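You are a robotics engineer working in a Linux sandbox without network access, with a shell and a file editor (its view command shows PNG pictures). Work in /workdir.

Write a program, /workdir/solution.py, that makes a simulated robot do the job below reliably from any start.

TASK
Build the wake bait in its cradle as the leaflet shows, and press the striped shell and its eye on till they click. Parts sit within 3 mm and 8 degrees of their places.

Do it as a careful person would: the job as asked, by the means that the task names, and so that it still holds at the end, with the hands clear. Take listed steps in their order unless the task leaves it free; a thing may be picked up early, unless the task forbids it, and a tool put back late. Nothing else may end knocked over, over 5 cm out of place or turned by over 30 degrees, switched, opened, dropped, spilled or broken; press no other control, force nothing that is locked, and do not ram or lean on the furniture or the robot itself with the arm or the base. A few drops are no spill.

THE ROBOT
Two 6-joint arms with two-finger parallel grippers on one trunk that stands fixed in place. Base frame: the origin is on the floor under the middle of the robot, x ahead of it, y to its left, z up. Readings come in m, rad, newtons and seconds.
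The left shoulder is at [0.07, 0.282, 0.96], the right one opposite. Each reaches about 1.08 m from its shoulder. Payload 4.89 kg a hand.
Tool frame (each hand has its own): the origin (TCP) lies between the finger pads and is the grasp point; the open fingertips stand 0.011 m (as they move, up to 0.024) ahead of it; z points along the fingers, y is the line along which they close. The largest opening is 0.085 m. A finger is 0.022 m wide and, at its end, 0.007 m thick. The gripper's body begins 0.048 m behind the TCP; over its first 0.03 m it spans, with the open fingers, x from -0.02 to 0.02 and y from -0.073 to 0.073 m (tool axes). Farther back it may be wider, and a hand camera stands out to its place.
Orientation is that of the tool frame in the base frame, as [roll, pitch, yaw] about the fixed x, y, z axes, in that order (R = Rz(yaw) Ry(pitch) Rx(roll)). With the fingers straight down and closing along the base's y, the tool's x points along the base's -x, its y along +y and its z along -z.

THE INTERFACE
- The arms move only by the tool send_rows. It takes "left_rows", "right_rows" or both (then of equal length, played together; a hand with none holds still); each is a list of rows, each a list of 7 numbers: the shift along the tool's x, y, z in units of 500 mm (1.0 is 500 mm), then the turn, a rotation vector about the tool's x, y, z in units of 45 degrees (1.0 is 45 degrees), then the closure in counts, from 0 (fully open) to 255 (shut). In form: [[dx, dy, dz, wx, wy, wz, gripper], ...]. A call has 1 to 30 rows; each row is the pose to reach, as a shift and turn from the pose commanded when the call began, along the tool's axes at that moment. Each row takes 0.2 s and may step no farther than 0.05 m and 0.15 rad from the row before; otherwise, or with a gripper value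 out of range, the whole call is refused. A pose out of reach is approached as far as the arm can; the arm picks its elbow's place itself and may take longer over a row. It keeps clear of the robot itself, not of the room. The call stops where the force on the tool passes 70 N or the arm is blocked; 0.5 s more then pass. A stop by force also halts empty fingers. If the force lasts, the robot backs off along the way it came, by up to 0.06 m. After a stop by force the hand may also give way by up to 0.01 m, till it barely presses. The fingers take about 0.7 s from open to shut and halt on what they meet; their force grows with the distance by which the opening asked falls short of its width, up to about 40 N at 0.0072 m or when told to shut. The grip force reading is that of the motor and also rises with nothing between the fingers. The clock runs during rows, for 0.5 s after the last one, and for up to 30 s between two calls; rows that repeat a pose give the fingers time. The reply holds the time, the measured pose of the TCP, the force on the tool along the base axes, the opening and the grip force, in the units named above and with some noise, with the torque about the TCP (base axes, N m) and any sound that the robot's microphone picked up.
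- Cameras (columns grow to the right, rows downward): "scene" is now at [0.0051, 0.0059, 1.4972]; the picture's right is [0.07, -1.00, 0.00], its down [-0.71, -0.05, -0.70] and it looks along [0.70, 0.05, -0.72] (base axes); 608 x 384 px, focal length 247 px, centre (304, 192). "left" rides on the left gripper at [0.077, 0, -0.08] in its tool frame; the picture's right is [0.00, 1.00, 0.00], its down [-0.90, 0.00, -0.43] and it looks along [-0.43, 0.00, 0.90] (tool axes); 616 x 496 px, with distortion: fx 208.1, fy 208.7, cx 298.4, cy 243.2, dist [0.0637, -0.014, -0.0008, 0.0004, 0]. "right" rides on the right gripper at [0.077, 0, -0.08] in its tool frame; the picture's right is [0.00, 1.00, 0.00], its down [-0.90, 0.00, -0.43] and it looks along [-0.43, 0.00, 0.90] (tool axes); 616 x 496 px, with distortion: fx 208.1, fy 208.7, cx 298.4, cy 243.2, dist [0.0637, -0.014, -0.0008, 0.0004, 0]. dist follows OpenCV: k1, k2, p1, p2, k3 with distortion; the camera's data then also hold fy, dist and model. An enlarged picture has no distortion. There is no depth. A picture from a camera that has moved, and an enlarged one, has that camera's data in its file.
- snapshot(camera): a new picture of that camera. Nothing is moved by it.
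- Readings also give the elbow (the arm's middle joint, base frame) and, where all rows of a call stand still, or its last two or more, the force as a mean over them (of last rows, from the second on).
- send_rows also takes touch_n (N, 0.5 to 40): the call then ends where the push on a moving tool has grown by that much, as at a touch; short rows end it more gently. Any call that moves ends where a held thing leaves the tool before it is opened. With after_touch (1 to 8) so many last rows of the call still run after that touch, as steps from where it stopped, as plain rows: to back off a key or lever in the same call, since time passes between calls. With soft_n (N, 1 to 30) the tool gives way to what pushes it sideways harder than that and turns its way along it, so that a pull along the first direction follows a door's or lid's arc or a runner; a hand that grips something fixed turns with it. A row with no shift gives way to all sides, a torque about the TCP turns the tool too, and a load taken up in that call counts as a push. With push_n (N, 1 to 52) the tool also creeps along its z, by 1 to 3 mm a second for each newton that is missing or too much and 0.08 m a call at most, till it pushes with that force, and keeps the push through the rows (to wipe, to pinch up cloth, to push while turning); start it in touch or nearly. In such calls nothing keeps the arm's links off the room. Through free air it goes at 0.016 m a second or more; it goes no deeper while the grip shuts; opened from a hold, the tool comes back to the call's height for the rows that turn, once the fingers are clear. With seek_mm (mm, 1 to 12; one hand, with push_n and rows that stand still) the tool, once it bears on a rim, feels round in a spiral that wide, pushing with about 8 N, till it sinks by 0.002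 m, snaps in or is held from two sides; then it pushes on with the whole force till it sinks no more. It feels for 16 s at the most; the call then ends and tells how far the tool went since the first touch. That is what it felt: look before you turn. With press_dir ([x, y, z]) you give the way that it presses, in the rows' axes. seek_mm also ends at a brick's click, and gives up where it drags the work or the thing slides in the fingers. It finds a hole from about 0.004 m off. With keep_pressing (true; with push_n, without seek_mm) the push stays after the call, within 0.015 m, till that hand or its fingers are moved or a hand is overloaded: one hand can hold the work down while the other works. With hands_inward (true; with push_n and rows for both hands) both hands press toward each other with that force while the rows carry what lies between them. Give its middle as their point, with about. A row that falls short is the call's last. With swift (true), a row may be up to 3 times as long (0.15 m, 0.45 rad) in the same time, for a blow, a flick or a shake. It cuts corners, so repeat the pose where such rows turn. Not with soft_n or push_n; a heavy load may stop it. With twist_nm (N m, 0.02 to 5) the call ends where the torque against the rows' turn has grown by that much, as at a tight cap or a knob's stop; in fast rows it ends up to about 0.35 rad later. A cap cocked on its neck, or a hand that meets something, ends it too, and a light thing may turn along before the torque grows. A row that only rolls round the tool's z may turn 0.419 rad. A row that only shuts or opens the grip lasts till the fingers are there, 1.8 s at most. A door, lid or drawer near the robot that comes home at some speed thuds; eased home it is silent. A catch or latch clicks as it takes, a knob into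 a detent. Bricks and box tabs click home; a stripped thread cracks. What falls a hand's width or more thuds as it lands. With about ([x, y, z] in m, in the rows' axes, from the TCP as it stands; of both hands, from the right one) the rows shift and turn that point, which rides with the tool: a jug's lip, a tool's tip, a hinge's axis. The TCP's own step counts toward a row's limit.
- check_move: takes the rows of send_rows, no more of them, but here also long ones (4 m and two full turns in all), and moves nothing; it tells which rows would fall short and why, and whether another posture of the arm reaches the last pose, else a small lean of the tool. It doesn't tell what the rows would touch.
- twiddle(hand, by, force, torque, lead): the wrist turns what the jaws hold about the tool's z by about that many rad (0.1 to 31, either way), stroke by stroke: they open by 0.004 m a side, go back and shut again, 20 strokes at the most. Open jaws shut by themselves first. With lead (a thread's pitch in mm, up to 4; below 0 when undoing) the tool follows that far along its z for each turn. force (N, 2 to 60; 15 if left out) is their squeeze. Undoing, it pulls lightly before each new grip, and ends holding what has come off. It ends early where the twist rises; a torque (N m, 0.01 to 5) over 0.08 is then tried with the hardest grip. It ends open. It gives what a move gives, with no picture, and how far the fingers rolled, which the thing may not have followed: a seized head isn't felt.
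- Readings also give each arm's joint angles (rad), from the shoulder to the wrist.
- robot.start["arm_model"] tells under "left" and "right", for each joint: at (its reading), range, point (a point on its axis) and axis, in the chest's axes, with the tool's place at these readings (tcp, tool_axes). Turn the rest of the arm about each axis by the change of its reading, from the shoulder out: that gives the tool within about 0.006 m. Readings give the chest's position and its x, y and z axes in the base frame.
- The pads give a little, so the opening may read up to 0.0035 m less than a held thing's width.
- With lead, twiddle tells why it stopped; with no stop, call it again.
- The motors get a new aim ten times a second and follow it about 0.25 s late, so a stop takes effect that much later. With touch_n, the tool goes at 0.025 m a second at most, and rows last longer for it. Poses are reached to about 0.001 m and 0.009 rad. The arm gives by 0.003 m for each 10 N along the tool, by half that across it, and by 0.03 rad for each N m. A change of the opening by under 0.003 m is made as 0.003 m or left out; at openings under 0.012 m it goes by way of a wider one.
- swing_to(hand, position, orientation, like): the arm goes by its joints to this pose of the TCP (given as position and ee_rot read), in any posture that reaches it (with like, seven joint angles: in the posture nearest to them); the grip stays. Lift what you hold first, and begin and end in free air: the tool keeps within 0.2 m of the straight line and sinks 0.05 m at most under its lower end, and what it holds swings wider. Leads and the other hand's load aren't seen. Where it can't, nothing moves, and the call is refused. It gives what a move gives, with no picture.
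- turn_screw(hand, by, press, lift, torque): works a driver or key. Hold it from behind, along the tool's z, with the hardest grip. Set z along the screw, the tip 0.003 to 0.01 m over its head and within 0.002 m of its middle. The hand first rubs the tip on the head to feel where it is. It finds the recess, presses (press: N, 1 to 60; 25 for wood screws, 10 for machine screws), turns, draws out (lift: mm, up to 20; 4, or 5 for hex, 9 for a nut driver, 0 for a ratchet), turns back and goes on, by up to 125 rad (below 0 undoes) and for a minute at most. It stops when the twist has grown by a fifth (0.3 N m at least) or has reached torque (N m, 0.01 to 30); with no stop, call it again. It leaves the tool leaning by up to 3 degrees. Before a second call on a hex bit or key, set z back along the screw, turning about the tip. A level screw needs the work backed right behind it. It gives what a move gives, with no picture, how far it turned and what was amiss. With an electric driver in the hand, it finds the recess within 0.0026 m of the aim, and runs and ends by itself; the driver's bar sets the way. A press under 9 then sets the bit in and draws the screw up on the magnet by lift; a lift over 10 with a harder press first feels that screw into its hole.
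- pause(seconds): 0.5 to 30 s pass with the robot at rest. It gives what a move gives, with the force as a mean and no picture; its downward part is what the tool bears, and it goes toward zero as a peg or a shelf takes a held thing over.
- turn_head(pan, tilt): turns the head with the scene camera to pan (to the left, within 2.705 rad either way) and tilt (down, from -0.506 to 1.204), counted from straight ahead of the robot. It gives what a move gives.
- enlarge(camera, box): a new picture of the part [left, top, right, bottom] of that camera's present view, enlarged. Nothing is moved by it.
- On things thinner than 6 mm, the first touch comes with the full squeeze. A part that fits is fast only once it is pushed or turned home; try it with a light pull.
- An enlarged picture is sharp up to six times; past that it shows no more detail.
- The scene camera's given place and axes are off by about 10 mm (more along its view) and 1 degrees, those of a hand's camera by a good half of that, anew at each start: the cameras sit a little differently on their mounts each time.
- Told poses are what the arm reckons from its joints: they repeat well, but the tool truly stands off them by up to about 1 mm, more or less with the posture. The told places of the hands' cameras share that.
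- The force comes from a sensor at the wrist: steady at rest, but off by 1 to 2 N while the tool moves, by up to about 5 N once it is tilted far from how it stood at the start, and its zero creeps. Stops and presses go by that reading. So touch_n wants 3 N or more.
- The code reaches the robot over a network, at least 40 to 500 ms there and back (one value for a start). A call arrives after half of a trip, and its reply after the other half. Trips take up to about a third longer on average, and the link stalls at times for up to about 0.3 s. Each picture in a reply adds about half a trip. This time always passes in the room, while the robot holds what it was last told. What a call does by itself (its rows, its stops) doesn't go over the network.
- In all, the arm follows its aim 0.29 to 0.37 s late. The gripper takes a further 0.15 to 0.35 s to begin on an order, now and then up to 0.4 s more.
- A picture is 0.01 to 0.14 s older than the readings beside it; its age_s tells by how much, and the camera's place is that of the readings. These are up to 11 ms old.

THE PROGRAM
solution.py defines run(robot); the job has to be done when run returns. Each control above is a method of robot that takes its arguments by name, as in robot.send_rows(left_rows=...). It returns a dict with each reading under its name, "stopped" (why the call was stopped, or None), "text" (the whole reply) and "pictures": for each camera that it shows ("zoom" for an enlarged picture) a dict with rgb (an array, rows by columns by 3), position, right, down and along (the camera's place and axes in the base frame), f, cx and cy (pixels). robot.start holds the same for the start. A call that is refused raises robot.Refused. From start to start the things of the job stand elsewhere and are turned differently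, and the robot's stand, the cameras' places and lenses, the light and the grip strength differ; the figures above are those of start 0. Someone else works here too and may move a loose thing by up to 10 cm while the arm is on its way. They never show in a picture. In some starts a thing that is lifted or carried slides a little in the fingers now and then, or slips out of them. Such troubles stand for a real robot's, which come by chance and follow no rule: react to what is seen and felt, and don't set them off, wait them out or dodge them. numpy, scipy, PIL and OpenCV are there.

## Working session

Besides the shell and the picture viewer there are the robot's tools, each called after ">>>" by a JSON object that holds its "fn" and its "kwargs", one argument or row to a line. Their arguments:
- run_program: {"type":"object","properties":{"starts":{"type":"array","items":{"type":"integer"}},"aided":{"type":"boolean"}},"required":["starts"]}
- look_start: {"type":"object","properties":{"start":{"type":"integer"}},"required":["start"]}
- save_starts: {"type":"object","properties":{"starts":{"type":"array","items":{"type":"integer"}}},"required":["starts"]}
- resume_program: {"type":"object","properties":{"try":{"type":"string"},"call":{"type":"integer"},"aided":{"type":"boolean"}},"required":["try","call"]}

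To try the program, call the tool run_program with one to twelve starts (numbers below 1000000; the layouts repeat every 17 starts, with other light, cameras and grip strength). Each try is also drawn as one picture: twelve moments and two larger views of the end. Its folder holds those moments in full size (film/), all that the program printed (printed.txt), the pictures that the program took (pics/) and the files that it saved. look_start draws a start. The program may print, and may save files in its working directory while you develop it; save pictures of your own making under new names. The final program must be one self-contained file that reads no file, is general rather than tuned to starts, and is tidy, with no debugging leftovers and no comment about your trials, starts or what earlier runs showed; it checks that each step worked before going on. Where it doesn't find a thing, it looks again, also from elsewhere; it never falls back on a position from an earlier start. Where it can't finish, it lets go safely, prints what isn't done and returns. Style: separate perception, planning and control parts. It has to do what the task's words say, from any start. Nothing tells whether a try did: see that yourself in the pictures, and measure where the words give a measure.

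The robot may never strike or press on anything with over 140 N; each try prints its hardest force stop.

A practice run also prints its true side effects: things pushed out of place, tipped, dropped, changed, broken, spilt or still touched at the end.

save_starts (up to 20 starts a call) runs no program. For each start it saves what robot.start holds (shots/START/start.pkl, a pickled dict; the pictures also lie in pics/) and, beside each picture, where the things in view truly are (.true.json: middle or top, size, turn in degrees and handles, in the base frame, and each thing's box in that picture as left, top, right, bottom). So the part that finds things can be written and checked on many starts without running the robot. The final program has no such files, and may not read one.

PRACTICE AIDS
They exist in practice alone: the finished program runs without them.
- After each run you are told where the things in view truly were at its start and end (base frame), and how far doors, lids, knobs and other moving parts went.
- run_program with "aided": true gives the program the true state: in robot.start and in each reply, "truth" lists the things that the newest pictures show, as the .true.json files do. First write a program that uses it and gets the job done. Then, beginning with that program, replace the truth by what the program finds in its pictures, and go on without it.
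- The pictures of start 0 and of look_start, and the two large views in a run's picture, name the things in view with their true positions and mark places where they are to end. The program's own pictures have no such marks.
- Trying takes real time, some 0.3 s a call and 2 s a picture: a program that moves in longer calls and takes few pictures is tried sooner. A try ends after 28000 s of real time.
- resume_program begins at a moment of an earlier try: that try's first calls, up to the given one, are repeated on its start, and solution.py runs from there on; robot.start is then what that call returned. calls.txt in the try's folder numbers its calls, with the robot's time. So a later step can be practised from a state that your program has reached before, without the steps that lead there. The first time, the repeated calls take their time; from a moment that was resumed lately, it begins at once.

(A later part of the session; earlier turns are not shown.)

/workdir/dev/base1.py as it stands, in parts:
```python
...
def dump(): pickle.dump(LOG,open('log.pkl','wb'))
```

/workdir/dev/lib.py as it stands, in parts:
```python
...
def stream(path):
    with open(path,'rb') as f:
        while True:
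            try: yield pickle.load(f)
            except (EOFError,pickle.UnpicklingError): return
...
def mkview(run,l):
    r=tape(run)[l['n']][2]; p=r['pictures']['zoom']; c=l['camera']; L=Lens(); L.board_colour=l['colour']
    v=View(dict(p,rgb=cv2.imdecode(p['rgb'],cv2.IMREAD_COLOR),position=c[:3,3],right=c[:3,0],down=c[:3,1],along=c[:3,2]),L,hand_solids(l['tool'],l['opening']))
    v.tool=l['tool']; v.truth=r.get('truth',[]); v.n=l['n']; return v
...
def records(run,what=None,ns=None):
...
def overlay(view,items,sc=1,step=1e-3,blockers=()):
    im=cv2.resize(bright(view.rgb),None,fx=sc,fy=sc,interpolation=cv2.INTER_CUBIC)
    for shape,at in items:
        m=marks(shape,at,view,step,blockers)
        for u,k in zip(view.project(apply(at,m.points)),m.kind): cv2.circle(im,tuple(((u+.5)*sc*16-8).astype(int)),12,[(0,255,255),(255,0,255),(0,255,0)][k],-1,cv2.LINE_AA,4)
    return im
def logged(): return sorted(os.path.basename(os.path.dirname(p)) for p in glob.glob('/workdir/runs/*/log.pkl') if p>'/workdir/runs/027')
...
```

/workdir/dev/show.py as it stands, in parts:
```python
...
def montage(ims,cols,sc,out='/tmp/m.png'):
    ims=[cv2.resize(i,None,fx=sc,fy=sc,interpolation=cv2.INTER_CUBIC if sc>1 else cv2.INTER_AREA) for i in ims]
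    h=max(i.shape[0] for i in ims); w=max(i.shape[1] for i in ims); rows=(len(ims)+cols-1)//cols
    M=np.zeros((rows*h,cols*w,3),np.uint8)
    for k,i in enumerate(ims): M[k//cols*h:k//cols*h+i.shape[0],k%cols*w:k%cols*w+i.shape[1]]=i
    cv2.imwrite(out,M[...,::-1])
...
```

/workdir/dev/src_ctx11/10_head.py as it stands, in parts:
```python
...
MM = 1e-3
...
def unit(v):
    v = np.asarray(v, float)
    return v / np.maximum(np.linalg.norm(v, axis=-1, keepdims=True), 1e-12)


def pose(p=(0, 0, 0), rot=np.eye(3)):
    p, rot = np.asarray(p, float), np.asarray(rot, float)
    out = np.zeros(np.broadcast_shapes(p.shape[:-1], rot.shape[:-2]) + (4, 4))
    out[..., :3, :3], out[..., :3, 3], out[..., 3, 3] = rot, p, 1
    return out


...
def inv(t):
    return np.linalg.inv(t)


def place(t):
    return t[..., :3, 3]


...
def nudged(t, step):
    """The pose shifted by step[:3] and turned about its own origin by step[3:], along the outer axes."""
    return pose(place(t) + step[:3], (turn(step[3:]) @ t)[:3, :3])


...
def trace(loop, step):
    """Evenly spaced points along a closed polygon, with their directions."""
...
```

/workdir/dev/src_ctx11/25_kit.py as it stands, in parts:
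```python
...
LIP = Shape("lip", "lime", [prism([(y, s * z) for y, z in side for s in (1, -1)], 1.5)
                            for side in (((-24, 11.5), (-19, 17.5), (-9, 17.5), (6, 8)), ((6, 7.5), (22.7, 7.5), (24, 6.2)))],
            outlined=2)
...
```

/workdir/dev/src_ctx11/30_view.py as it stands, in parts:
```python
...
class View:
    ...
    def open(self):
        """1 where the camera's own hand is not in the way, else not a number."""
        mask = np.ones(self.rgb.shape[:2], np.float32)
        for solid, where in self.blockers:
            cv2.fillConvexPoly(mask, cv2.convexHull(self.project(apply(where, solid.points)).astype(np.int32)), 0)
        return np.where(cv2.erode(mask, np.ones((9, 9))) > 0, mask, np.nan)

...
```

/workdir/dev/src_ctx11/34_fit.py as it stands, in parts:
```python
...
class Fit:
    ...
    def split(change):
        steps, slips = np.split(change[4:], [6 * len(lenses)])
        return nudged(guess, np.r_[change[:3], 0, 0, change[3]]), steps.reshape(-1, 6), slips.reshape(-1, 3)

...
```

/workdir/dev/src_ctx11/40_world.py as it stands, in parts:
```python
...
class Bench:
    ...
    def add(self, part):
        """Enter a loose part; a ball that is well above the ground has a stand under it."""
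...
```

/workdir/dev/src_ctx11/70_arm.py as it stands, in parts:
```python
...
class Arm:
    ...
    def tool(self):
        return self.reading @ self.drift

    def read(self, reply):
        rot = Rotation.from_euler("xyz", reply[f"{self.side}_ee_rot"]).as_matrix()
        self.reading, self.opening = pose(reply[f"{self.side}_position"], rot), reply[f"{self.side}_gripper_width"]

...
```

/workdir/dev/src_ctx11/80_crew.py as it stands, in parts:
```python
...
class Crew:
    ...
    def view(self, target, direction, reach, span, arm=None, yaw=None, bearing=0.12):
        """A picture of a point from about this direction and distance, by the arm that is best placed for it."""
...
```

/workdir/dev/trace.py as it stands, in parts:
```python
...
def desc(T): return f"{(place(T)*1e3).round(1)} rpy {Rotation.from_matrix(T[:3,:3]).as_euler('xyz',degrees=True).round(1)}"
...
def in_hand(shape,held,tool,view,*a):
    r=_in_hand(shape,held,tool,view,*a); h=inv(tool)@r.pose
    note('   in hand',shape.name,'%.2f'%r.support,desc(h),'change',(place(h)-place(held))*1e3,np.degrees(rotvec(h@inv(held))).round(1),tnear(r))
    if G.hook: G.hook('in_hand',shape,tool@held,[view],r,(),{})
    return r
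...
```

```bash
cd /workdir; cat dev/trace.py; cat > /tmp/b1.py <<'EOF'
exec(open('/workdir/dev/plib.py').read())
D=[]
for run in logged():
  seen=set()
  for r in stream(f'/workdir/runs/{run}/log.pkl'):
    if r['what']!='in_hand' or r['shape']!='LIP' or r['n'] in seen: continue
    seen.add(r['n']); v=mkview(run,r['views'][0]); tool=v.tool
    held=inv(tool)@r['at']; f=in_hand(LIP,held,tool,v,1)
    T=[t for t in v.truth if 'lip' in t['name']]
    print(run,r['n'],'o%.0f'%(r['views'][0]['opening']*1e3),'before',desc(held),'after',desc(inv(tool)@f.pose),round(f.support,2),T and (T[0]['centre'],T[0]['yaw'],T[0].get('tilt')),desc(f.pose))
    v.truth=None; v.lens=None if 0 else v.lens
    D.append((run,r['n'],held))
pickle.dump(D,open('/tmp/lips.pkl','wb'))
EOF
python3 /tmp/b1.py
```

```text
import pickle,copy,os,time,traceback,sys,resource
np.set_printoptions(precision=2,suppress=True,linewidth=190)
def desc(T): return f"{(place(T)*1e3).round(1)} rpy {Rotation.from_matrix(T[:3,:3]).as_euler('xyz',degrees=True).round(1)}"
def _pack(r):
    r=dict(r)
    if 'pictures' in r: r['pictures']={k:dict(p,rgb=cv2.imencode('.png',p['rgb'],[cv2.IMWRITE_PNG_COMPRESSION,1])[1]) for k,p in r['pictures'].items()}
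    return r
def _unpack(r):
    r=dict(r)
    if 'pictures' in r: r['pictures']={k:dict(p,rgb=cv2.imdecode(p['rgb'],cv2.IMREAD_COLOR)) for k,p in r['pictures'].items()}
    return r
class EndOfTape(BaseException): pass
def read_tape(path):
    with open(path,'rb') as f:
        while True:
            try: yield pickle.load(f)
            except EOFError: return
class Tape:
    def __init__(self,robot,path=None,upto=10**9):
        self.robot=robot; self.n=0; self.upto=upto if path else 0; self.Refused=getattr(robot,'Refused',RuntimeError)
        self.old=read_tape(path) if path else None
        self.start=_unpack(next(self.old)) if path else robot.start
        self.out=open('tape.pkl','wb') if robot else None; self.put(_pack(self.start)); self.last=self.start; self.truth=[]; self.clock=0
    def put(self,x):
        if self.out: pickle.dump(x,self.out); self.out.flush()
    def __getattr__(self,name):
        def call(**kw):
            self.n+=1
            if self.n<=self.upto:
                e=next(self.old,None)
                if e is None: raise EndOfTape('end')
                if e[0]!=name: raise EndOfTape(f'call {self.n}: {name} but tape has {e[0]}')
                self.put(e); r=_unpack(e[2])
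            elif self.robot is None: raise EndOfTape('upto')
            else:
                r=getattr(self.robot,name)(**kw); self.put((name,kw,_pack(r)))
            self.last=r; self.clock=r.get('clock',self.clock)
            if name=='enlarge': self.truth=r.get('truth',[])
            if r.get('heard'): note('   heard',r['heard'])
            if r.get('stopped') and 'as was asked' not in r['stopped']: note('   STOPPED',r['stopped'])
            return r
        return call
class G: tape=None; f=None; job=None; hook=None
def note(*a):
    print(f'[{G.tape.n:4d} {time.process_time():5.0f}]',*a,file=G.f,flush=True)
_fit=fit; KEYS=(SLUG,BALL,HANGER,EYE,LIP)
def fit(shape,at,views,reaches,slack,*a,**k):
    r=_fit(shape,at,views,reaches,slack,*a,**k); who=sys._getframe(1).f_code.co_name
    if who in('approach','refit_base','confirm','hand_over'):
        note('   fit',who,shape.name,'%.2f'%r.support,'moved',desc(inv(at)@r.pose) if who!='approach' else (place(r.pose)-place(at))*1e3,tnear(r) if shape in KEYS else '')
        if G.hook: G.hook(who,shape,at,views,r,a,k)
    return r
_in_hand=in_hand
def in_hand(shape,held,tool,view,*a):
    r=_in_hand(shape,held,tool,view,*a); h=inv(tool)@r.pose
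    note('   in hand',shape.name,'%.2f'%r.support,desc(h),'change',(place(h)-place(held))*1e3,np.degrees(rotvec(h@inv(held))).round(1),tnear(r))
    if G.hook: G.hook('in_hand',shape,tool@held,[view],r,(),{})
    return r
_find_large=find_large
def find_large(shape,*a,**k):
    r=_find_large(shape,*a,**k); note('   large',shape.name,'%.2f'%r.support,desc(r.pose)); return r
_close_up=close_up
def close_up(kind,views,spot,floor):
    r=_close_up(kind,views,spot,floor)
    note('   close',(spot*1e3).round(),*(['%s %.2f/%.2f=%.3f %s'%(r.shape.name,r.likeness,r.support,r.promise,desc(r.pose)),tnear(r)] if r else [kind[0].name,'nothing']))
    return r
def tnear(r):
    c=apply(r.pose,[0.012,0,0]) if r.shape is HANGER else place(r.pose)
    T=[(np.linalg.norm(c-t['centre']),t) for t in G.tape.truth if r.shape.name.split()[0] in t['name']]
    if not T: return ''
    e,t=min(T,key=lambda x:x[0]); return 'TRUE e%.1f t%s'%(e*1e3,t.get('tilt')) if e<0.015 else 'false'
_calibrate=calibrate
def calibrate(s,g):
    r=_calibrate(s,g); note('   calibrated',len(s),desc(r[0]),'%.2f'%(r[1]*1e3)); return r
def lean(T): return 'lean %d/%d yaw %d'%(np.degrees(np.arcsin(T[2,0].clip(-1,1))),np.degrees(np.arcsin(T[2,1].clip(-1,1))),np.degrees(heading(T@DOWN)))
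def short(x):
    if isinstance(x,Arm): return x.side
    if isinstance(x,Step): return '<'+x.name+'>'
    if isinstance(x,Fit): return f'{x.shape.name}@{(place(x.pose)*1e3).round()}'
    if isinstance(x,Stance): return f'({lean(x.tool)} w{x.width*1e3:.0f} o{x.opening*1e3:.0f})'
    if isinstance(x,Route): return 'route['+' '.join(['LR'[x.hand]]+[k+short(v) for k,v in(('pick',x.pick),('put',x.put)) if v]+(['HANDOVER'] if x.handover else []))+']'
    if isinstance(x,(float,np.floating)): return '%.2f'%x
    if isinstance(x,tuple): return '('+' '.join(map(short,x))+')'
    if isinstance(x,np.ndarray) and x.shape==(3,): return str((x*1e3).round())
    return '' if isinstance(x,(np.ndarray,list,Load)) else str(x)[:30]
def spy(cls,name,after=None,before=True):
    f=getattr(cls,name)
    def g(self,*a,**k):
        if before: note(name,*map(short,a))
        try: r=f(self,*a,**k)
        except Trouble as e:
            if before: note('!!',name,type(e).__name__,e)
            raise
        except Exception:
            if before: note('!! EXC',name,traceback.format_exc())
            raise
        if after: after(self,a,r)
        return r
    setattr(cls,name,g)
def truths(names=None):
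    return ' | '.join(f"{t['name'].split()[-1]} {t['centre']} y{t.get('yaw')} t{t.get('tilt')}" for t in G.tape.truth if names is None or any(n in t['name'] for n in names))
for n in('pick','set_down','rake','drag','hand_over','insert','press','write_off'): spy(Fitter,n)
for n in('calibrate','find_board','find_again','inspect'): spy(Surveyor,n)
spy(Surveyor,'take_stock',lambda s,a,r:note('   missing',[(k.name,s.bench.missing(k)) for k in PINCHES if s.bench.missing(k)],'rss',resource.getrusage(0).ru_maxrss//1000))
for n in('from_bench','from_hand','rake','drag'): spy(Planner,n,lambda s,a,r,n=n:note('   plan',n,*map(short,a[:1]),short(r)),False)
def _low(s,a,r):
    b=G.job.bench; t='   lower touch %s F %s'%(r,G.tape.last.get(s.side+'_ft_force'))
    if s.load: st=b.pending()[0]; t+=' part-seat %s'%(apply(inv(b.lure),place(s.tool@s.load.held))*1e3-apply(inv(b.lure),place(b.seat(st)))*1e3)
    else: t+=' tip z %.1f'%((s.tool[2,3]-tip_reach(0)-b.lure[2,3])*1e3)
    note(t)
spy(Arm,'lower',_low,False)
spy(Arm,'feel',lambda s,a,r:r and sys._getframe(2).f_code.co_name!='lower' and note('   touched',(place(s.tool)-place(a[0]))*1e3),False)
spy(Arm,'push',lambda s,a,r:note('   push',a,G.tape.last.get(s.side+'_ft_force'),'z %.1f'%((s.tool[2,3]-tip_reach(0)-G.job.bench.lure[2,3])*1e3)),False)
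spy(Arm,'jaws',lambda s,a,r:a[0]<0.085 and note('   jaws %.1f -> %.1f'%(a[0]*1e3,s.opening*1e3)),False)
spy(Surveyor,'hints',lambda s,a,r:r and note('   hints',' '.join('%s%.2f'%(h.shape.name[0],h.promise) for h in r[:30])),False)
_adv=Job.advance
def _adv2(s,st):
    try: _adv(s,st)
    except Trouble as e:
        if 'no hand' in str(e) or 'there is no' in str(e): note('!!',e)
        raise
    except Exception: note('!! EXC',traceback.format_exc()); raise
Job.advance=_adv2
spy(Job,'__init__',lambda s,a,r:setattr(G,'job',s),False)
spy(Bench,'build',lambda s,a,r:note('BUILT',a[0].name),False)
_run=run
def run(robot,path=None,upto=10**9):
    if robot is not None and os.path.exists('/workdir/dev/resume.txt'):
        path,upto=open('/workdir/dev/resume.txt').read().split(); path=f'/workdir/runs/{path}/tape.pkl'; upto=int(upto)
    G.f=open('trace.txt','w') if robot is not None else sys.stdout; G.tape=Tape(robot,path,upto)
    try: _run(G.tape)
    except Exception: traceback.print_exc(); traceback.print_exc(file=G.f)
    note('end clock',G.tape.clock); print('calls',G.tape.n,'cpu %.0f'%time.process_time(),'clock',G.tape.clock,'rss',resource.getrusage(0).ru_maxrss//1000)
_refit=refit
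def refit(shape,at,views,*a,**k):
    r=_refit(shape,at,views,*a,**k); who=sys._getframe(1).f_code.co_name
    if who in('sits','confirm'):
        note('   fit',who,shape.name,'%.2f'%r.support,'moved',desc(inv(at)@r.pose),tnear(r) if shape in KEYS else '')
        if G.hook: G.hook(who,shape,at,views,r,a,{})
    return r
027_start10 369 o3 before [-11.4   0.   26.8] rpy [-180.    0.  -90.] after [-10.8   0.2  27.2] rpy [-179.1   -1.2  -90. ] 0.91 ([0.73, -0.17, 0.804], -90.0, 1) [ 728.6 -170.3  807.4] rpy [  1.2   1.  -89.8]
027_start10 371 o3 before [-10.8   0.1  27.2] rpy [-179.3   -1.2  -90. ] after [-10.6   0.1  27.4] rpy [-179.6   -1.2  -90.1] 0.96 ([0.703, 0.138, 0.802], -89.0, 1) [701.3 137.4 804.9] rpy [  1.7   0.  -89.5]
027_start2 384 o3 before [-10.7   0.   26.9] rpy [180.   0. -90.] after [-10.7   0.1  26.9] rpy [179.   -0.2 -90.3] 1.0 ([0.779, -0.22, 0.804], -89.0, 1) [ 779.4 -220.4  803.1] rpy [ -1.2   0.3 -89.3]
027_start2 386 o3 before [-10.7   0.1  26.9] rpy [179.1  -0.2 -90.3] after [-10.3   0.1  27.2] rpy [178.6  -0.2 -90.4] 1.0 ([0.753, 0.088, 0.805], -90.0, 2) [752.8  87.3 803.7] rpy [  0.8   0.1 -89.3]
028_start0 552 o3 before [-10.8   0.   26.7] rpy [180.   0. -90.] after [-11.    0.3  26.6] rpy [179.8  -0.4 -90. ] 0.97 ([0.73, -0.219, 0.804], -90.0, 0) [ 729.2 -218.6  804.1] rpy [  1.1  -0.5 -89.7]
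028_start0 554 o3 before [-11.    0.3  26.6] rpy [179.8  -0.4 -90. ] after [-11.    0.3  26.6] rpy [179.7  -0.3 -89.8] 0.92 ([0.65, -0.083, 0.804], 2.0, 0) [649.4 -81.9 803.6] rpy [ 1.1 -0.2  1.4]
028_start4 590 o3 before [-11.2  -0.   26.9] rpy [180.   0. -90.] after [-11.   -0.4  27.1] rpy [-177.8   -0.2  -90.6] 1.0 ([0.78, -0.17, 0.804], -90.0, 1) [ 779.9 -171.3  802.6] rpy [  1.6   0.3 -89.7]
028_start4 592 o3 before [-11.   -0.4  27.1] rpy [-177.8   -0.2  -90.6] after [-10.9  -0.5  27.1] rpy [-177.1   -0.1  -90.5] 1.0 ([0.754, 0.139, 0.803], -90.0, 1) [753.6 137.5 801.4] rpy [  3.2  -0.4 -89.8]
028_start5 401 o3 before [-11.6  -0.   26.4] rpy [180.   0. -90.] after [-11.8  -0.4  26.3] rpy [-179.9   -0.7  -90.7] 0.94 ([0.78, -0.171, 0.804], -90.0, 1) [ 781.3 -171.7  804.9] rpy [ -0.    0.6 -89.8]
028_start7 427 o3 before [-11.1  -0.   27. ] rpy [180.   0. -90.] after [-10.9  -0.2  27.1] rpy [-178.1   -0.5  -90.7] 0.94 ([0.73, -0.22, 0.804], -90.0, 1) [ 729.  -220.3  803.7] rpy [  1.2   0.7 -89.3]
028_start7 429 o3 before [-10.9  -0.2  27.1] rpy [-178.1   -0.5  -90.7] after [-10.9  -0.2  27.1] rpy [-178.3   -0.5  -90.7] 0.94 ([0.703, 0.089, 0.805], -90.0, 0) [701.9  89.  804.6] rpy [  0.8   0.  -89.6]
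028_start8 507 o3 before [-10.9  -0.   27.2] rpy [180.   0. -90.] after [-10.5  -0.1  27.4] rpy [179.3  -0.1 -90.1] 0.95 ([0.78, -0.12, 0.803], -90.0, 0) [ 779.3 -120.2  802.1] rpy [ -1.4  -0.  -89.7]
028_start8 509 o3 before [-10.5  -0.1  27.4] rpy [179.3  -0.1 -90.1] after [-10.5  -0.2  27.5] rpy [178.5  -0.1 -89.9] 0.96 ([0.756, 0.188, 0.805], -90.0, 3) [755.3 187.5 804. ] rpy [  0.5   0.  -90.4]
029_start12 378 o3 before [-10.7   0.   28.3] rpy [180.   0. -90.] after [-10.9   0.   28.2] rpy [178.3   0.3 -90. ] 0.99 ([0.73, -0.12, 0.803], -90.0, 1) [ 729.2 -119.5  803.6] rpy [ -1.6  -0.2 -89.9]
029_start12 380 o3 before [-10.9   0.   28.2] rpy [178.3   0.3 -90. ] after [-10.9   0.1  28.2] rpy [178.4  -0.8 -90.1] 0.99 ([0.705, 0.189, 0.803], -90.0, 4) [704.6 188.5 803.6] rpy [  2.4   1.1 -90.1]
029_start3 477 o3 before [-10.4  -0.   28. ] rpy [180.   0. -90.] after [-10.5   0.   27.9] rpy [178.9  -0.7 -90.1] 1.0 ([0.73, -0.22, 0.804], -90.0, 1) [ 730.  -220.7  802.1] rpy [ -1.8   0.9 -89.9]
029_start3 480 o3 before [-10.5   0.   27.9] rpy [178.9  -0.7 -90.1] after [-10.6   0.   27.8] rpy [178.4  -0.9 -90. ] 1.0 ([0.748, -0.011, 0.806], 91.0, 3) [747.4 -12.  804.3] rpy [ 0.7 -0.3 90.4]
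029_start5 400 o3 before [-11.   -0.   27.6] rpy [180.   0. -90.] after [-10.7  -0.3  27.8] rpy [-179.4   -0.5  -90.4] 0.89 ([0.78, -0.171, 0.804], -90.0, 1) [ 780.7 -172.4  802.6] rpy [  0.    0.8 -89.9]
029_start5 402 o3 before [-10.7  -0.3  27.8] rpy [-179.4   -0.5  -90.4] after [-10.7  -0.4  27.8] rpy [180.   -0.5 -90.3] 0.9 ([0.754, 0.138, 0.806], -91.0, 2) [755.5 136.8 804. ] rpy [  1.6  -0.1 -91. ]
029_start6 397 o3 before [-11.5   0.   27.8] rpy [180.   0. -90.] after [-11.6  -0.3  27.7] rpy [179.4  -0.9 -90.4] 0.93 ([0.781, -0.219, 0.804], -90.0, 1) [ 780.9 -219.8  804. ] rpy [ -1.1   1.  -89.9]
029_start6 399 o3 before [-11.6  -0.3  27.7] rpy [179.4  -0.9 -90.4] after [-11.6  -0.3  27.6] rpy [179.1  -0.8 -90.4] 0.94 ([0.753, 0.089, 0.802], -91.0, 3) [752.8  88.3 801.6] rpy [  1.7  -0.3 -90.5]
029_start9 483 o3 before [-11.    0.   28.1] rpy [180.   0. -90.] after [-10.9  -0.1  28.3] rpy [179.8  -0.8 -89.9] 0.99 ([0.78, -0.17, 0.804], -89.0, 0) [ 781.9 -170.1  801.7] rpy [ -0.7   0.4 -89.8]
029_start9 485 o3 before [-10.9  -0.1  28.3] rpy [179.8  -0.8 -89.9] after [-10.9  -0.1  28.3] rpy [-179.5   -0.5  -89.7] 0.99 ([0.753, 0.138, 0.806], -90.0, 3) [755.2 137.4 804.3] rpy [  3.   -0.3 -90.4]
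030_start3 477 o3 before [-10.4  -0.   28. ] rpy [180.   0. -90.] after [-10.5   0.   27.9] rpy [178.9  -0.7 -90.1] 1.0 ([0.73, -0.22, 0.804], -90.0, 1) [ 730.  -220.7  802.1] rpy [ -1.8   0.9 -89.9]
030_start3 480 o3 before [-10.5   0.   27.9] rpy [178.9  -0.7 -90.1] after [-10.6   0.   27.8] rpy [178.4  -0.9 -90. ] 1.0 ([0.748, -0.011, 0.806], 91.0, 3) [747.4 -12.  804.3] rpy [ 0.7 -0.3 90.4]
031_start11 820 o3 before [-10.8   0.   28.4] rpy [180.   0. -90.] after [-10.9   0.2  28.3] rpy [179.7  -0.4 -89.9] 0.93 ([0.73, -0.17, 0.803], -90.0, 0) [ 732.3 -170.5  801. ] rpy [ -0.    0.3 -90.1]
031_start11 822 o3 before [-10.9   0.2  28.3] rpy [179.7  -0.4 -89.9] after [-10.9   0.3  28.3] rpy [-178.9   -0.2  -89.9] 0.93 ([0.702, 0.139, 0.805], -90.0, 2) [704.4 137.9 803.3] rpy [  3.5  -0.7 -90.3]
031_start13 402 o3 before [-11.1  -0.   27.8] rpy [180.   0. -90.] after [-11.1  -0.2  27.8] rpy [-179.     0.2  -90. ] 0.93 ([0.73, -0.219, 0.804], -90.0, 0) [ 730.9 -219.7  801.1] rpy [  1.1  -0.  -89.9]
031_start13 404 o3 before [-11.1  -0.2  27.8] rpy [-179.     0.2  -90. ] after [-10.6  -0.2  28.2] rpy [-178.9   -0.   -90. ] 0.94 ([0.702, 0.088, 0.806], -90.0, 1) [702.5  87.7 802.7] rpy [  1.9   0.1 -89.9]
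031_start14 399 o3 before [-11.2   0.   28.1] rpy [-180.    0.  -90.] after [-11.2  -0.2  28.1] rpy [179.3  -0.1 -89.6] 1.0 ([0.73, -0.22, 0.804], -90.0, 0) [ 732.  -219.8  802.8] rpy [ -0.5   0.1 -90.4]
031_start14 402 o3 before [-11.2  -0.2  28.1] rpy [179.3  -0.1 -89.6] after [-11.1  -0.4  28.2] rpy [179.7  -0.5 -89.2] 1.0 ([0.744, -0.041, 0.805], 93.0, 2) [743.2 -40.4 803.6] rpy [ 1.3  0.7 92.5]
031_start16 385 o3 before [-10.2   0.   28.4] rpy [180.   0. -90.] after [-10.2   0.4  28.4] rpy [179.7  -0.4 -90.1] 0.98 ([0.83, -0.219, 0.803], -90.0, 1) [ 829.3 -218.7  801.5] rpy [ -0.6   0.6 -89.9]
031_start16 387 o3 before [-10.2   0.4  28.4] rpy [179.7  -0.4 -90.1] after [-10.2   0.5  28.4] rpy [-180.    -0.6  -90.5] 0.97 ([0.802, 0.089, 0.807], -89.0, 3) [801.8  89.5 805.3] rpy [  2.6   0.3 -89.2]
031_start23 560 o3 before [-10.7   0.   27.9] rpy [-180.    0.  -90.] after [-11.8  -1.   25.3] rpy [-172.9   -0.5  -89.7] 0.83 ([0.78, -0.22, 0.803], -89.0, 0) [ 781.9 -221.5  804.7] rpy [  6.6   0.3 -89.9]
031_start23 562 o3 before [-11.8  -1.   25.3] rpy [-172.9   -0.5  -89.7] after [-8.9 -1.  27.1] rpy [-165.7   -0.5  -89.2] 0.89 ([0.753, 0.089, 0.803], -89.0, 5) [752.2  87.9 802.3] rpy [  8.8  -0.  -90.5]
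031_start23 564 o3 before [-8.9 -1.  27.1] rpy [-165.7   -0.5  -89.2] after [-9.5 -1.1 26.7] rpy [-165.4   -0.5  -89.2] 0.9 ([0.756, 0.089, 0.805], -89.0, 12) [755.2  87.1 804.8] rpy [  1.8  -0.6 -90. ]
031_start23 624 o3 before [-9.5 -1.1 26.7] rpy [-165.4   -0.5  -89.2] after [-9.5 -1.1 26.7] rpy [-165.3   -0.4  -89.2] 0.9 ([0.755, 0.089, 0.805], -89.0, 13) [754.2  87.5 805.3] rpy [  1.1  -0.  -89.9]
031_start23 680 o3 before [-9.5 -1.1 26.7] rpy [-165.3   -0.4  -89.2] after [-9.5 -1.1 26.7] rpy [-165.5   -0.4  -89.2] 0.9 ([0.755, 0.09, 0.805], -89.0, 14) [754.   88.6 805.1] rpy [ -0.1   0.1 -90.5]
031_start23 765 o3 before [-10.9   0.   29. ] rpy [170.  -0. -90.] after [-11.   -0.4  29. ] rpy [170.1  -0.7 -90.7] 0.65 ([0.876, -0.148, 0.798], -180.0, 18) [ 875.7 -147.9  799.1] rpy [ -17.8    1.1 -179.3]
031_start23 767 o3 before [-11.   -0.4  29. ] rpy [170.1  -0.7 -90.7] after [-10.9  -0.9  29. ] rpy [170.2  -1.1 -89.5] 0.83 ([0.752, 0.089, 0.804], -91.0, 0) [752.   87.3 804.7] rpy [  0.1   0.5 -91.6]
```

```bash
cd /workdir; cat > /tmp/b2.py <<'EOF'
exec(open('/workdir/dev/plib.py').read())
ims=[]
def allfits(shape,held,tool,view):
    at, pad_axis = tool @ held, tool[:3, 1]
    across = unit(np.cross(pad_axis, place(at) - view.origin))
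    frame, roll = pose(rot=np.c_[across, pad_axis, np.cross(across, pad_axis)]),1.5
    def fitted(guess, slack, method=fit):
        return method(shape, guess, [view], (2.4, 1.2, 0.6, 0.3), (2, 0.7, slack, roll, 5, roll), frame=frame)
    slides = [np.r_[slide * MM * across, tilt * min(0.3, 7 * MM / shape.size) * pad_axis] for slide in (0, -3.5, 3.5, -7, 7) for tilt in (0, -1, 1)]
    return fitted(at,0.3),[fitted(nudged(at,s),3) for s in slides]
for run,n in (('031_start23',560),('031_start16',385),('031_start23',765)):
    r=next(records(run,['in_hand'],[n])); v=r['views'][0]; held=inv(v.tool)@r['at']
    k,S=allfits(LIP,held,v.tool,v); s=max(S,key=lambda f:f.support)
    print(run,n,'kept',k.support,desc(inv(v.tool)@k.pose)); 
    for f in S: print('   %.2f'%f.support,desc(inv(v.tool)@f.pose))
    ims+=[overlay(v,[]),overlay(v,[(LIP,k.pose)]),overlay(v,[(LIP,s.pose)])]
montage(ims,3,0.9)
EOF
python3 /tmp/b2.py
```

```text
031_start23 560 kept 0.6334101557731628 [-10.9  -0.6  27.8] rpy [179.8  -0.5 -90.6]
   0.63 [-10.9  -0.6  27.8] rpy [179.8  -0.5 -90.6]
   0.65 [-11.   -0.5  28.3] rpy [-173.8   -0.3  -90.8]
   0.66 [-10.9  -0.6  28.4] rpy [173.   -0.6 -90.6]
   0.59 [-12.5  -0.5  25.1] rpy [179.9  -0.  -90.8]
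   0.83 [-11.8  -1.   25.3] rpy [-172.9   -0.5  -89.7]
   0.74 [-12.8  -0.5  25.1] rpy [171.7  -0.4 -90.7]
   0.60 [-8.5 -0.5 30.1] rpy [-179.7   -0.3  -90.4]
   0.74 [-8.  -0.4 29.8] rpy [-172.    -0.8  -90.5]
   0.68 [-8.4 -0.8 30.5] rpy [172.2  -0.5 -89.7]
   0.33 [-16.3  -0.3  23.7] rpy [180.  -0. -91.]
   0.54 [-16.4  -0.4  23.7] rpy [-171.6    0.   -90.8]
   0.00 [-16.3   0.   23.7] rpy [171.6  -0.  -90. ]
   0.80 [-5.3 -0.7 32. ] rpy [179.6  -0.9 -89.6]
   0.76 [-5.5 -0.7 32. ] rpy [-172.4   -0.9  -89.6]
   0.62 [-5.4 -0.7 32.2] rpy [171.2  -0.9 -89.6]
031_start16 385 kept 0.9772472381591797 [-10.2   0.4  28.4] rpy [179.7  -0.4 -90.1]
   0.98 [-10.2   0.4  28.4] rpy [179.9  -0.3 -90.2]
   0.97 [-10.2   0.5  28.5] rpy [-174.6   -0.   -90.4]
   0.97 [-10.6   0.3  29.4] rpy [174.9  -0.7 -90. ]
   0.94 [-10.3   0.4  26.5] rpy [179.4  -0.5 -90.2]
   0.89 [-11.2   0.2  26.5] rpy [-172.6   -0.6  -89.9]
   0.85 [-11.1   0.3  26.4] rpy [172.3  -1.2 -90. ]
   0.89 [-8.8  0.4 30.9] rpy [-179.6    0.   -89.8]
   0.84 [-8.2  0.4 30.9] rpy [-173.1    0.3  -89.6]
   0.95 [-8.4  0.3 30.9] rpy [172.2  -0.2 -89.8]
   0.35 [-15.1   0.3  24.2] rpy [-179.6   -0.2  -89.1]
   0.85 [-15.6  -0.3  24. ] rpy [-171.5    0.4  -90. ]
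   0.30 [-15.4  -0.1  23.7] rpy [171.8  -0.1 -90. ]
   0.81 [-6.1  0.4 32.9] rpy [178.4   0.1 -89.2]
   0.61 [-5.1  0.4 33.1] rpy [-171.4    0.3  -89.7]
   0.79 [-5.2  0.4 33.2] rpy [172.   -0.1 -89.1]
031_start23 765 kept 0.6484924554824829 [-11.   -0.4  29. ] rpy [170.1  -0.7 -90.7]
   0.68 [-10.9  -0.5  28.9] rpy [169.9  -0.7 -90.7]
   0.69 [-11.2  -0.4  28.6] rpy [176.7  -0.6 -90.7]
   0.51 [-10.4  -0.5  28.5] rpy [161.9  -0.8 -90.4]
   0.38 [-13.2  -0.4  27. ] rpy [169.8  -0.5 -90.6]
   0.33 [-13.5  -0.3  27.1] rpy [178.4   0.  -90.3]
   0.62 [-11.9  -0.5  26.8] rpy [161.9  -0.7 -90.7]
   0.51 [-7.9 -0.5 31.1] rpy [170.   -0.6 -90.4]
   0.55 [-7.9 -0.5 31. ] rpy [178.   -0.5 -90.4]
   0.55 [-8.2 -0.5 30.9] rpy [162.3  -0.7 -90.3]
   0.23 [-16.6  -0.4  24.8] rpy [169.9  -0.3 -90.6]
   0.42 [-16.2  -0.3  24.7] rpy [178.1  -0.  -90.5]
   0.27 [-16.7  -0.3  24.3] rpy [160.4   0.3 -90.4]
   0.64 [-5.5 -0.5 33.1] rpy [169.8  -0.5 -90.2]
   0.52 [-5.5 -0.5 33.3] rpy [177.8  -0.5 -90.1]
   0.70 [-5.5 -0.5 33.2] rpy [162.2  -0.6 -90.1]
```

View /tmp/m.png

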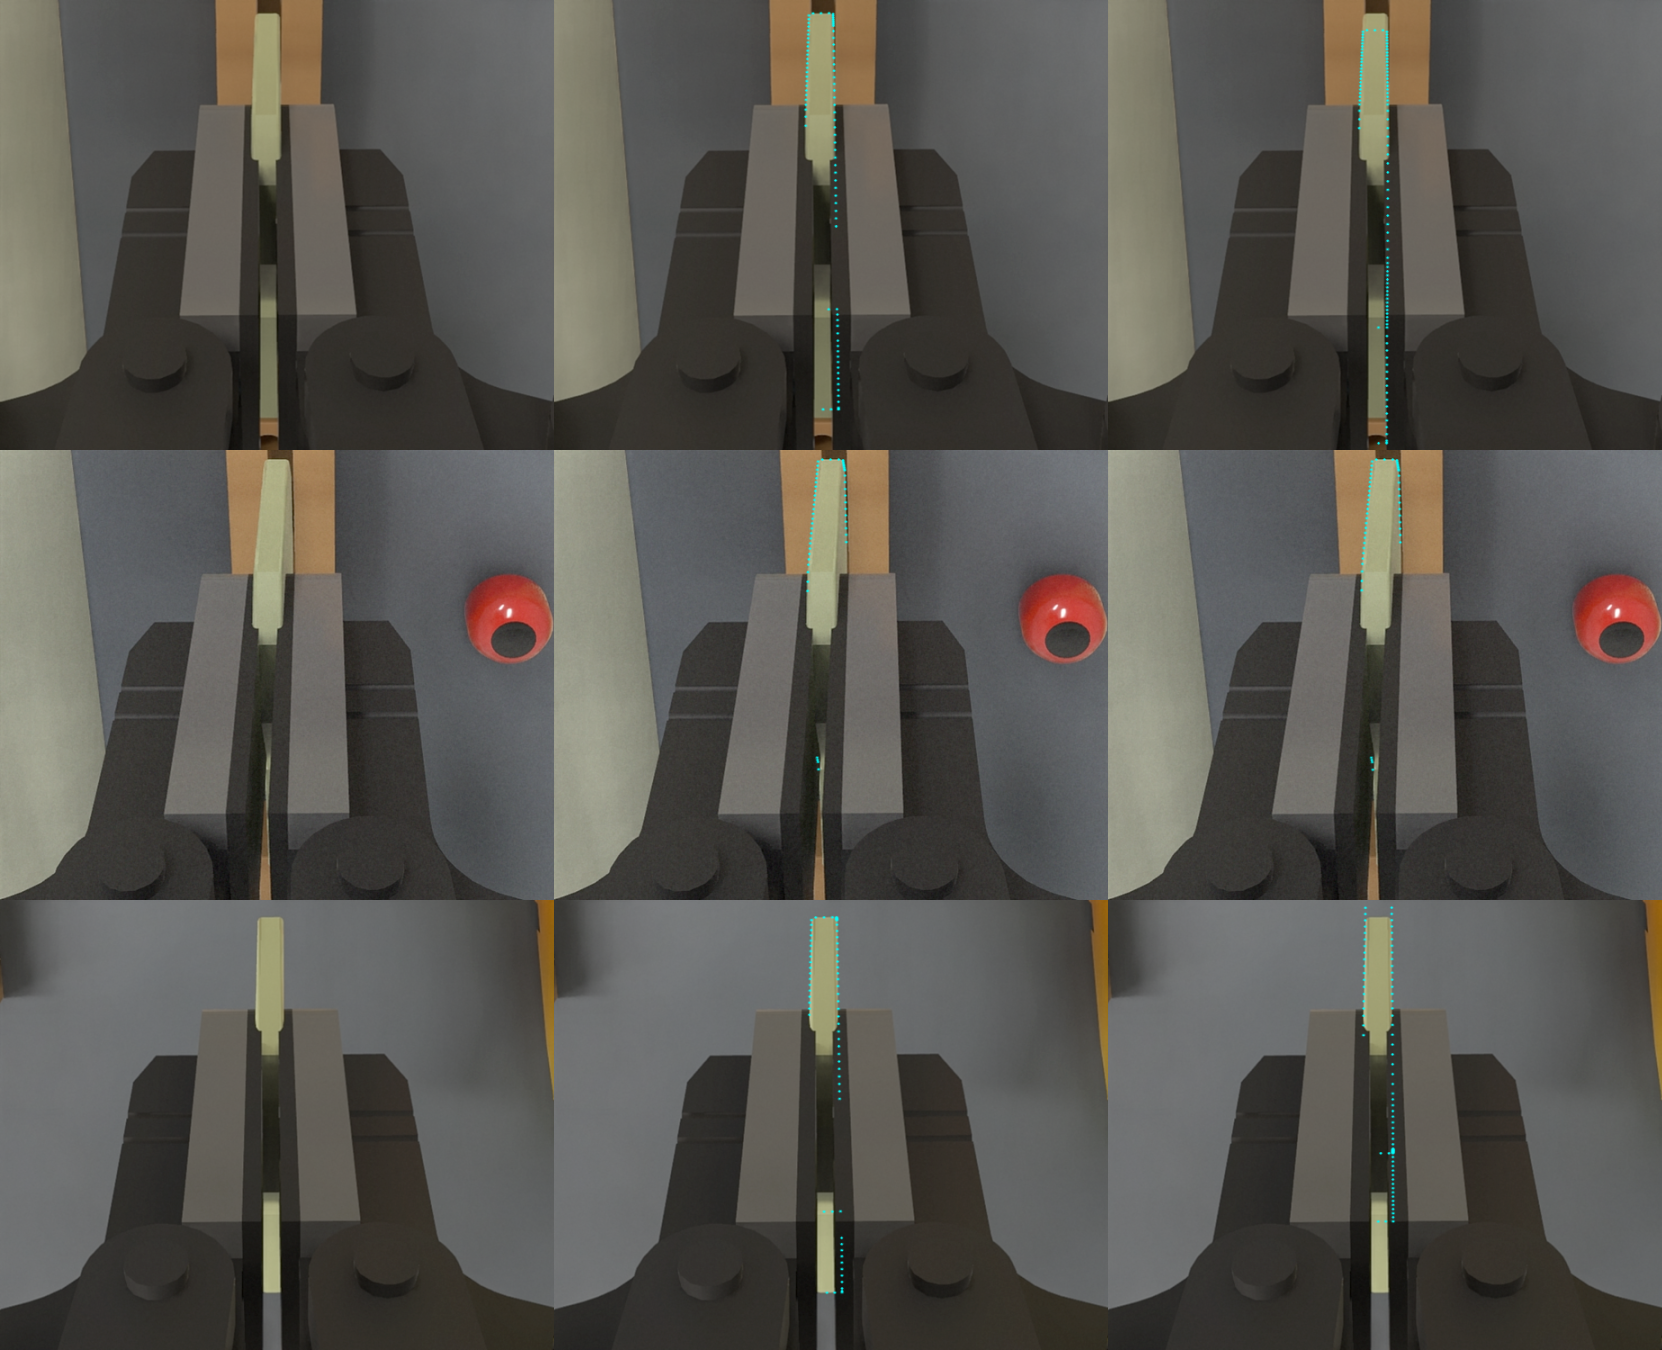

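```bash
cd /workdir; grep -h -H "in hand" runs/02[7-9]*/trace.txt runs/03*/trace.txt | python3 -c "
import sys,re,numpy as np
for l in sys.stdin:
    m=re.search(r'change \[(.*?)\] \[(.*?)\]',l)
    if not m: continue
    a=np.array(m.group(1).split(),float); b=np.array(m.group(2).split(),float)
    if np.linalg.norm(a)>2.0 or abs(b[1])>5: print(l.replace('runs/','').replace('/trace.txt','').strip())
" | cut -c1-200 | head -90
```

```text
027_start4:[ 429   128]    in hand slug 0.86 [-13.2   0.   20.9] rpy [-68.6  14.   95.4] change [-0.47  0.05 -0.7 ] [ 0.  18.6  0. ] false
027_start4:[ 442   129]    in hand slug 0.60 [-5.8 -0.  22.3] rpy [-179.8    0.2 -135. ] change [-5.81 -0.   -3.95] [-0.  -0.3 -0. ] false
027_start4:[ 806   300]    in hand slug 0.52 [14.6 -0.7 22.6] rpy [-109.4  -14.2  -85.2] change [ 3.07 -0.69  1.92] [-0.  18.8 -0.2] false
027_start4:[ 808   303]    in hand slug 0.30 [ 8.  -0.7 18.7] rpy [-109.   -14.3  -85.4] change [-6.61 -0.04 -3.88] [-0.  -0.4 -0.1] false
027_start4:[1136   464]    in hand slug 0.86 [-8.1  0.  24.8] rpy [-68.8  14.   95.4] change [ 4.36 -0.01  3.91] [ 0.  18.4 -0. ] false
027_start4:[1446   632]    in hand slug 0.90 [-18.  -0.  17.] rpy [-90.1 -15.   90. ] change [-5.19 -0.01 -4.21] [-0.  -0.1  0. ] false
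027_start4:[1448   635]    in hand slug 0.76 [-23.2   0.1  11.3] rpy [-90.6 -15.   90.1] change [-5.28  0.11 -5.73] [ 0.  -0.5 -0.1] false
027_start4:[1450   637]    in hand slug 0.71 [-22.7   0.1  11.8] rpy [-74.8 -14.5  86. ] change [ 0.59 -0.03  0.45] [ 0.  15.2 -0. ] false
027_start4:[1452   639]    in hand slug 0.52 [-27.7  -0.    6.5] rpy [-92.5 -15.   90.5] change [-5.07 -0.11 -5.31] [ -0.  -17.1  -0. ] false
027_start4:[1668   739]    in hand slug 0.61 [-9.6 -0.1 24.6] rpy [-72.4  -0.  -90. ] change [ 2.34 -0.07  2.23] [ -0.  -17.6   0. ] false
027_start4:[1770   786]    in hand slug 0.57 [18.2  0.  25.3] rpy [-107.1   -0.1   89.6] change [6.14 0.   3.08] [  0.  -17.1  -0.4] false
028_start0:[ 474   162]    in hand ball 1.00 [-2.8  0.4 19.7] rpy [-165.2    8.4 -118.9] change [-0.05  0.38 -1.59] [ -0. -17.   0.] TRUE e1.4 t7
028_start3:[1473  1095]    in hand hanger 0.73 [-18.5  -0.1  23.7] rpy [-90.6  12.3  -0.3] change [ 2.4  -0.07  2.23] [-0.5 12.3 -0.2] TRUE e2.9 t90
028_start3:[1475  1097]    in hand hanger 0.94 [-21.6  -0.1  21.1] rpy [-90.4  13.5  -0.5] change [-3.15 -0.06 -2.62] [ 0.1  1.2 -0.3] TRUE e2.6 t49
028_start3:[1477  1098]    in hand hanger 1.00 [-19.4  -0.2  23.3] rpy [-90.2  26.2  -0.4] change [ 2.26 -0.06  2.18] [ 0.3 12.7  0. ] TRUE e3.0 t49
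028_start4:[ 511   192]    in hand ball 0.86 [ 2.7 -0.6 17.5] rpy [158.    2.3 -43.3] change [ 0.47 -0.01 -2.92] [-0. 17. -0.] TRUE e0.7 t9
029_start12:[ 360    89]    in hand ball 0.94 [ 6.9  0.  21.8] rpy [-165.2    8.4   61.1] change [-1.06 -0.02  1.17] [ 0.  17.3 -0. ] TRUE e1.1 t2
029_start5:[ 460   144]    in hand striped shell 0.95 [30.8 -0.4 22.8] rpy [-179.5    1.4 -179.7] change [ 4.97 -0.16  0.75] [ 0.1 -2.6 -0.2] TRUE e9.8 t5
029_start6:[ 241    76]    in hand hanger 0.99 [ 3.1 -0.3 43.7] rpy [-97.9  77.8 172.3] change [ 0.18 -0.07 -0.33] [ 1.6 12.1  0.6] TRUE e3.0 t130
030_start3:[ 981   341]    in hand hanger 0.99 [-8.8  0.1 25.9] rpy [-171.1  -15.8  -31.8] change [-0.98 -0.   -0.54] [ 0.1 -9.7 -1.2] TRUE e1.0 t170
030_start3:[1011   343]    in hand hanger 0.92 [-8.7  0.1 27.2] rpy [171.3   0.1  78.4] change [1.49 0.07 0.09] [-2.7 11.6  3. ] TRUE e1.1 t7
031_start11:[ 365   164]    in hand hanger 0.94 [27.1  0.2 21.5] rpy [-89.2 -24.1 179.4] change [0.2  0.21 0.33] [-0.6 24.2 -0.4] TRUE e5.6 t91
031_start11:[ 384   169]    in hand hanger 0.94 [26.4  0.2 21.5] rpy [-89.1 -22.3 179.2] change [-0.08  0.18 -0.22] [-0.7 22.3 -0.6] TRUE e5.1 t90
031_start11:[ 403   174]    in hand hanger 0.93 [27.2  0.2 21.4] rpy [-89.  -23.1 179.2] change [ 0.28  0.16 -0.13] [-0.8 23.1 -0.6] TRUE e4.6 t90
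031_start11:[ 419   180]    in hand hanger 0.90 [27.1  0.1 21.1] rpy [-89.  -22.8 179.2] change [ 0.04  0.15 -0.1 ] [-0.8 22.8 -0.6] TRUE e4.8 t90
031_start11:[ 438   185]    in hand hanger 0.94 [27.   0.2 20.9] rpy [-89.2 -23.2 179.3] change [ 0.12  0.15 -0.21] [-0.6 23.2 -0.6] TRUE e4.9 t90
031_start11:[ 457   191]    in hand hanger 0.93 [27.1  0.2 21. ] rpy [-89.1 -23.7 179.3] change [0.01 0.16 0.  ] [-0.7 23.7 -0.5] TRUE e5.3 t90
031_start11:[ 476   196]    in hand hanger 0.93 [27.2  0.2 21.4] rpy [-88.8 -23.4 179.2] change [ 0.06  0.21 -0.13] [-1.  23.4 -0.5] TRUE e4.2 t91
031_start11:[ 495   201]    in hand hanger 0.97 [27.3  0.2 21. ] rpy [-89.  -23.4 179.1] change [ 0.45  0.16 -0.17] [-0.8 23.4 -0.7] TRUE e4.8 t91
031_start11:[ 514   206]    in hand hanger 0.95 [28.1  0.2 21.2] rpy [-88.9 -22.6 179.2] change [ 0.3   0.17 -0.08] [-0.9 22.6 -0.6] TRUE e4.6 t91
031_start11:[ 533   211]    in hand hanger 0.96 [26.9  0.2 21.1] rpy [-89.  -22.9 179.1] change [-0.08  0.15 -0.01] [-0.8 22.9 -0.7] TRUE e4.2 t91
031_start11:[ 552   217]    in hand hanger 0.96 [27.2  0.2 21. ] rpy [-89.  -23.2 179.1] change [ 0.51  0.18 -0.13] [-0.8 23.2 -0.7] TRUE e4.5 t91
031_start11:[ 571   221]    in hand hanger 0.96 [26.5  0.2 20.4] rpy [-88.9 -22.7 179.1] change [-0.18  0.16 -0.15] [-0.9 22.7 -0.6] TRUE e4.9 t91
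031_start16:[ 462   107]    in hand striped shell 0.79 [17.8  0.2 27.7] rpy [179.9  -3.8  -0.2] change [-1.02 -0.26  2.43] [ 0.   1.3 -0.1] TRUE e8.8 t3
031_start23:[ 560   192]    in hand lip 0.83 [-11.8  -1.   25.3] rpy [-172.9   -0.5  -89.7] change [-1.09 -0.99 -2.6 ] [-0.5 -7.1  0.3] TRUE e2.9 t0
031_start23:[ 562   193]    in hand lip 0.89 [-8.9 -1.  27.1] rpy [-165.7   -0.5  -89.2] change [ 2.95 -0.06  1.84] [ 0.  -7.1  0.6] TRUE e1.5 t5
```

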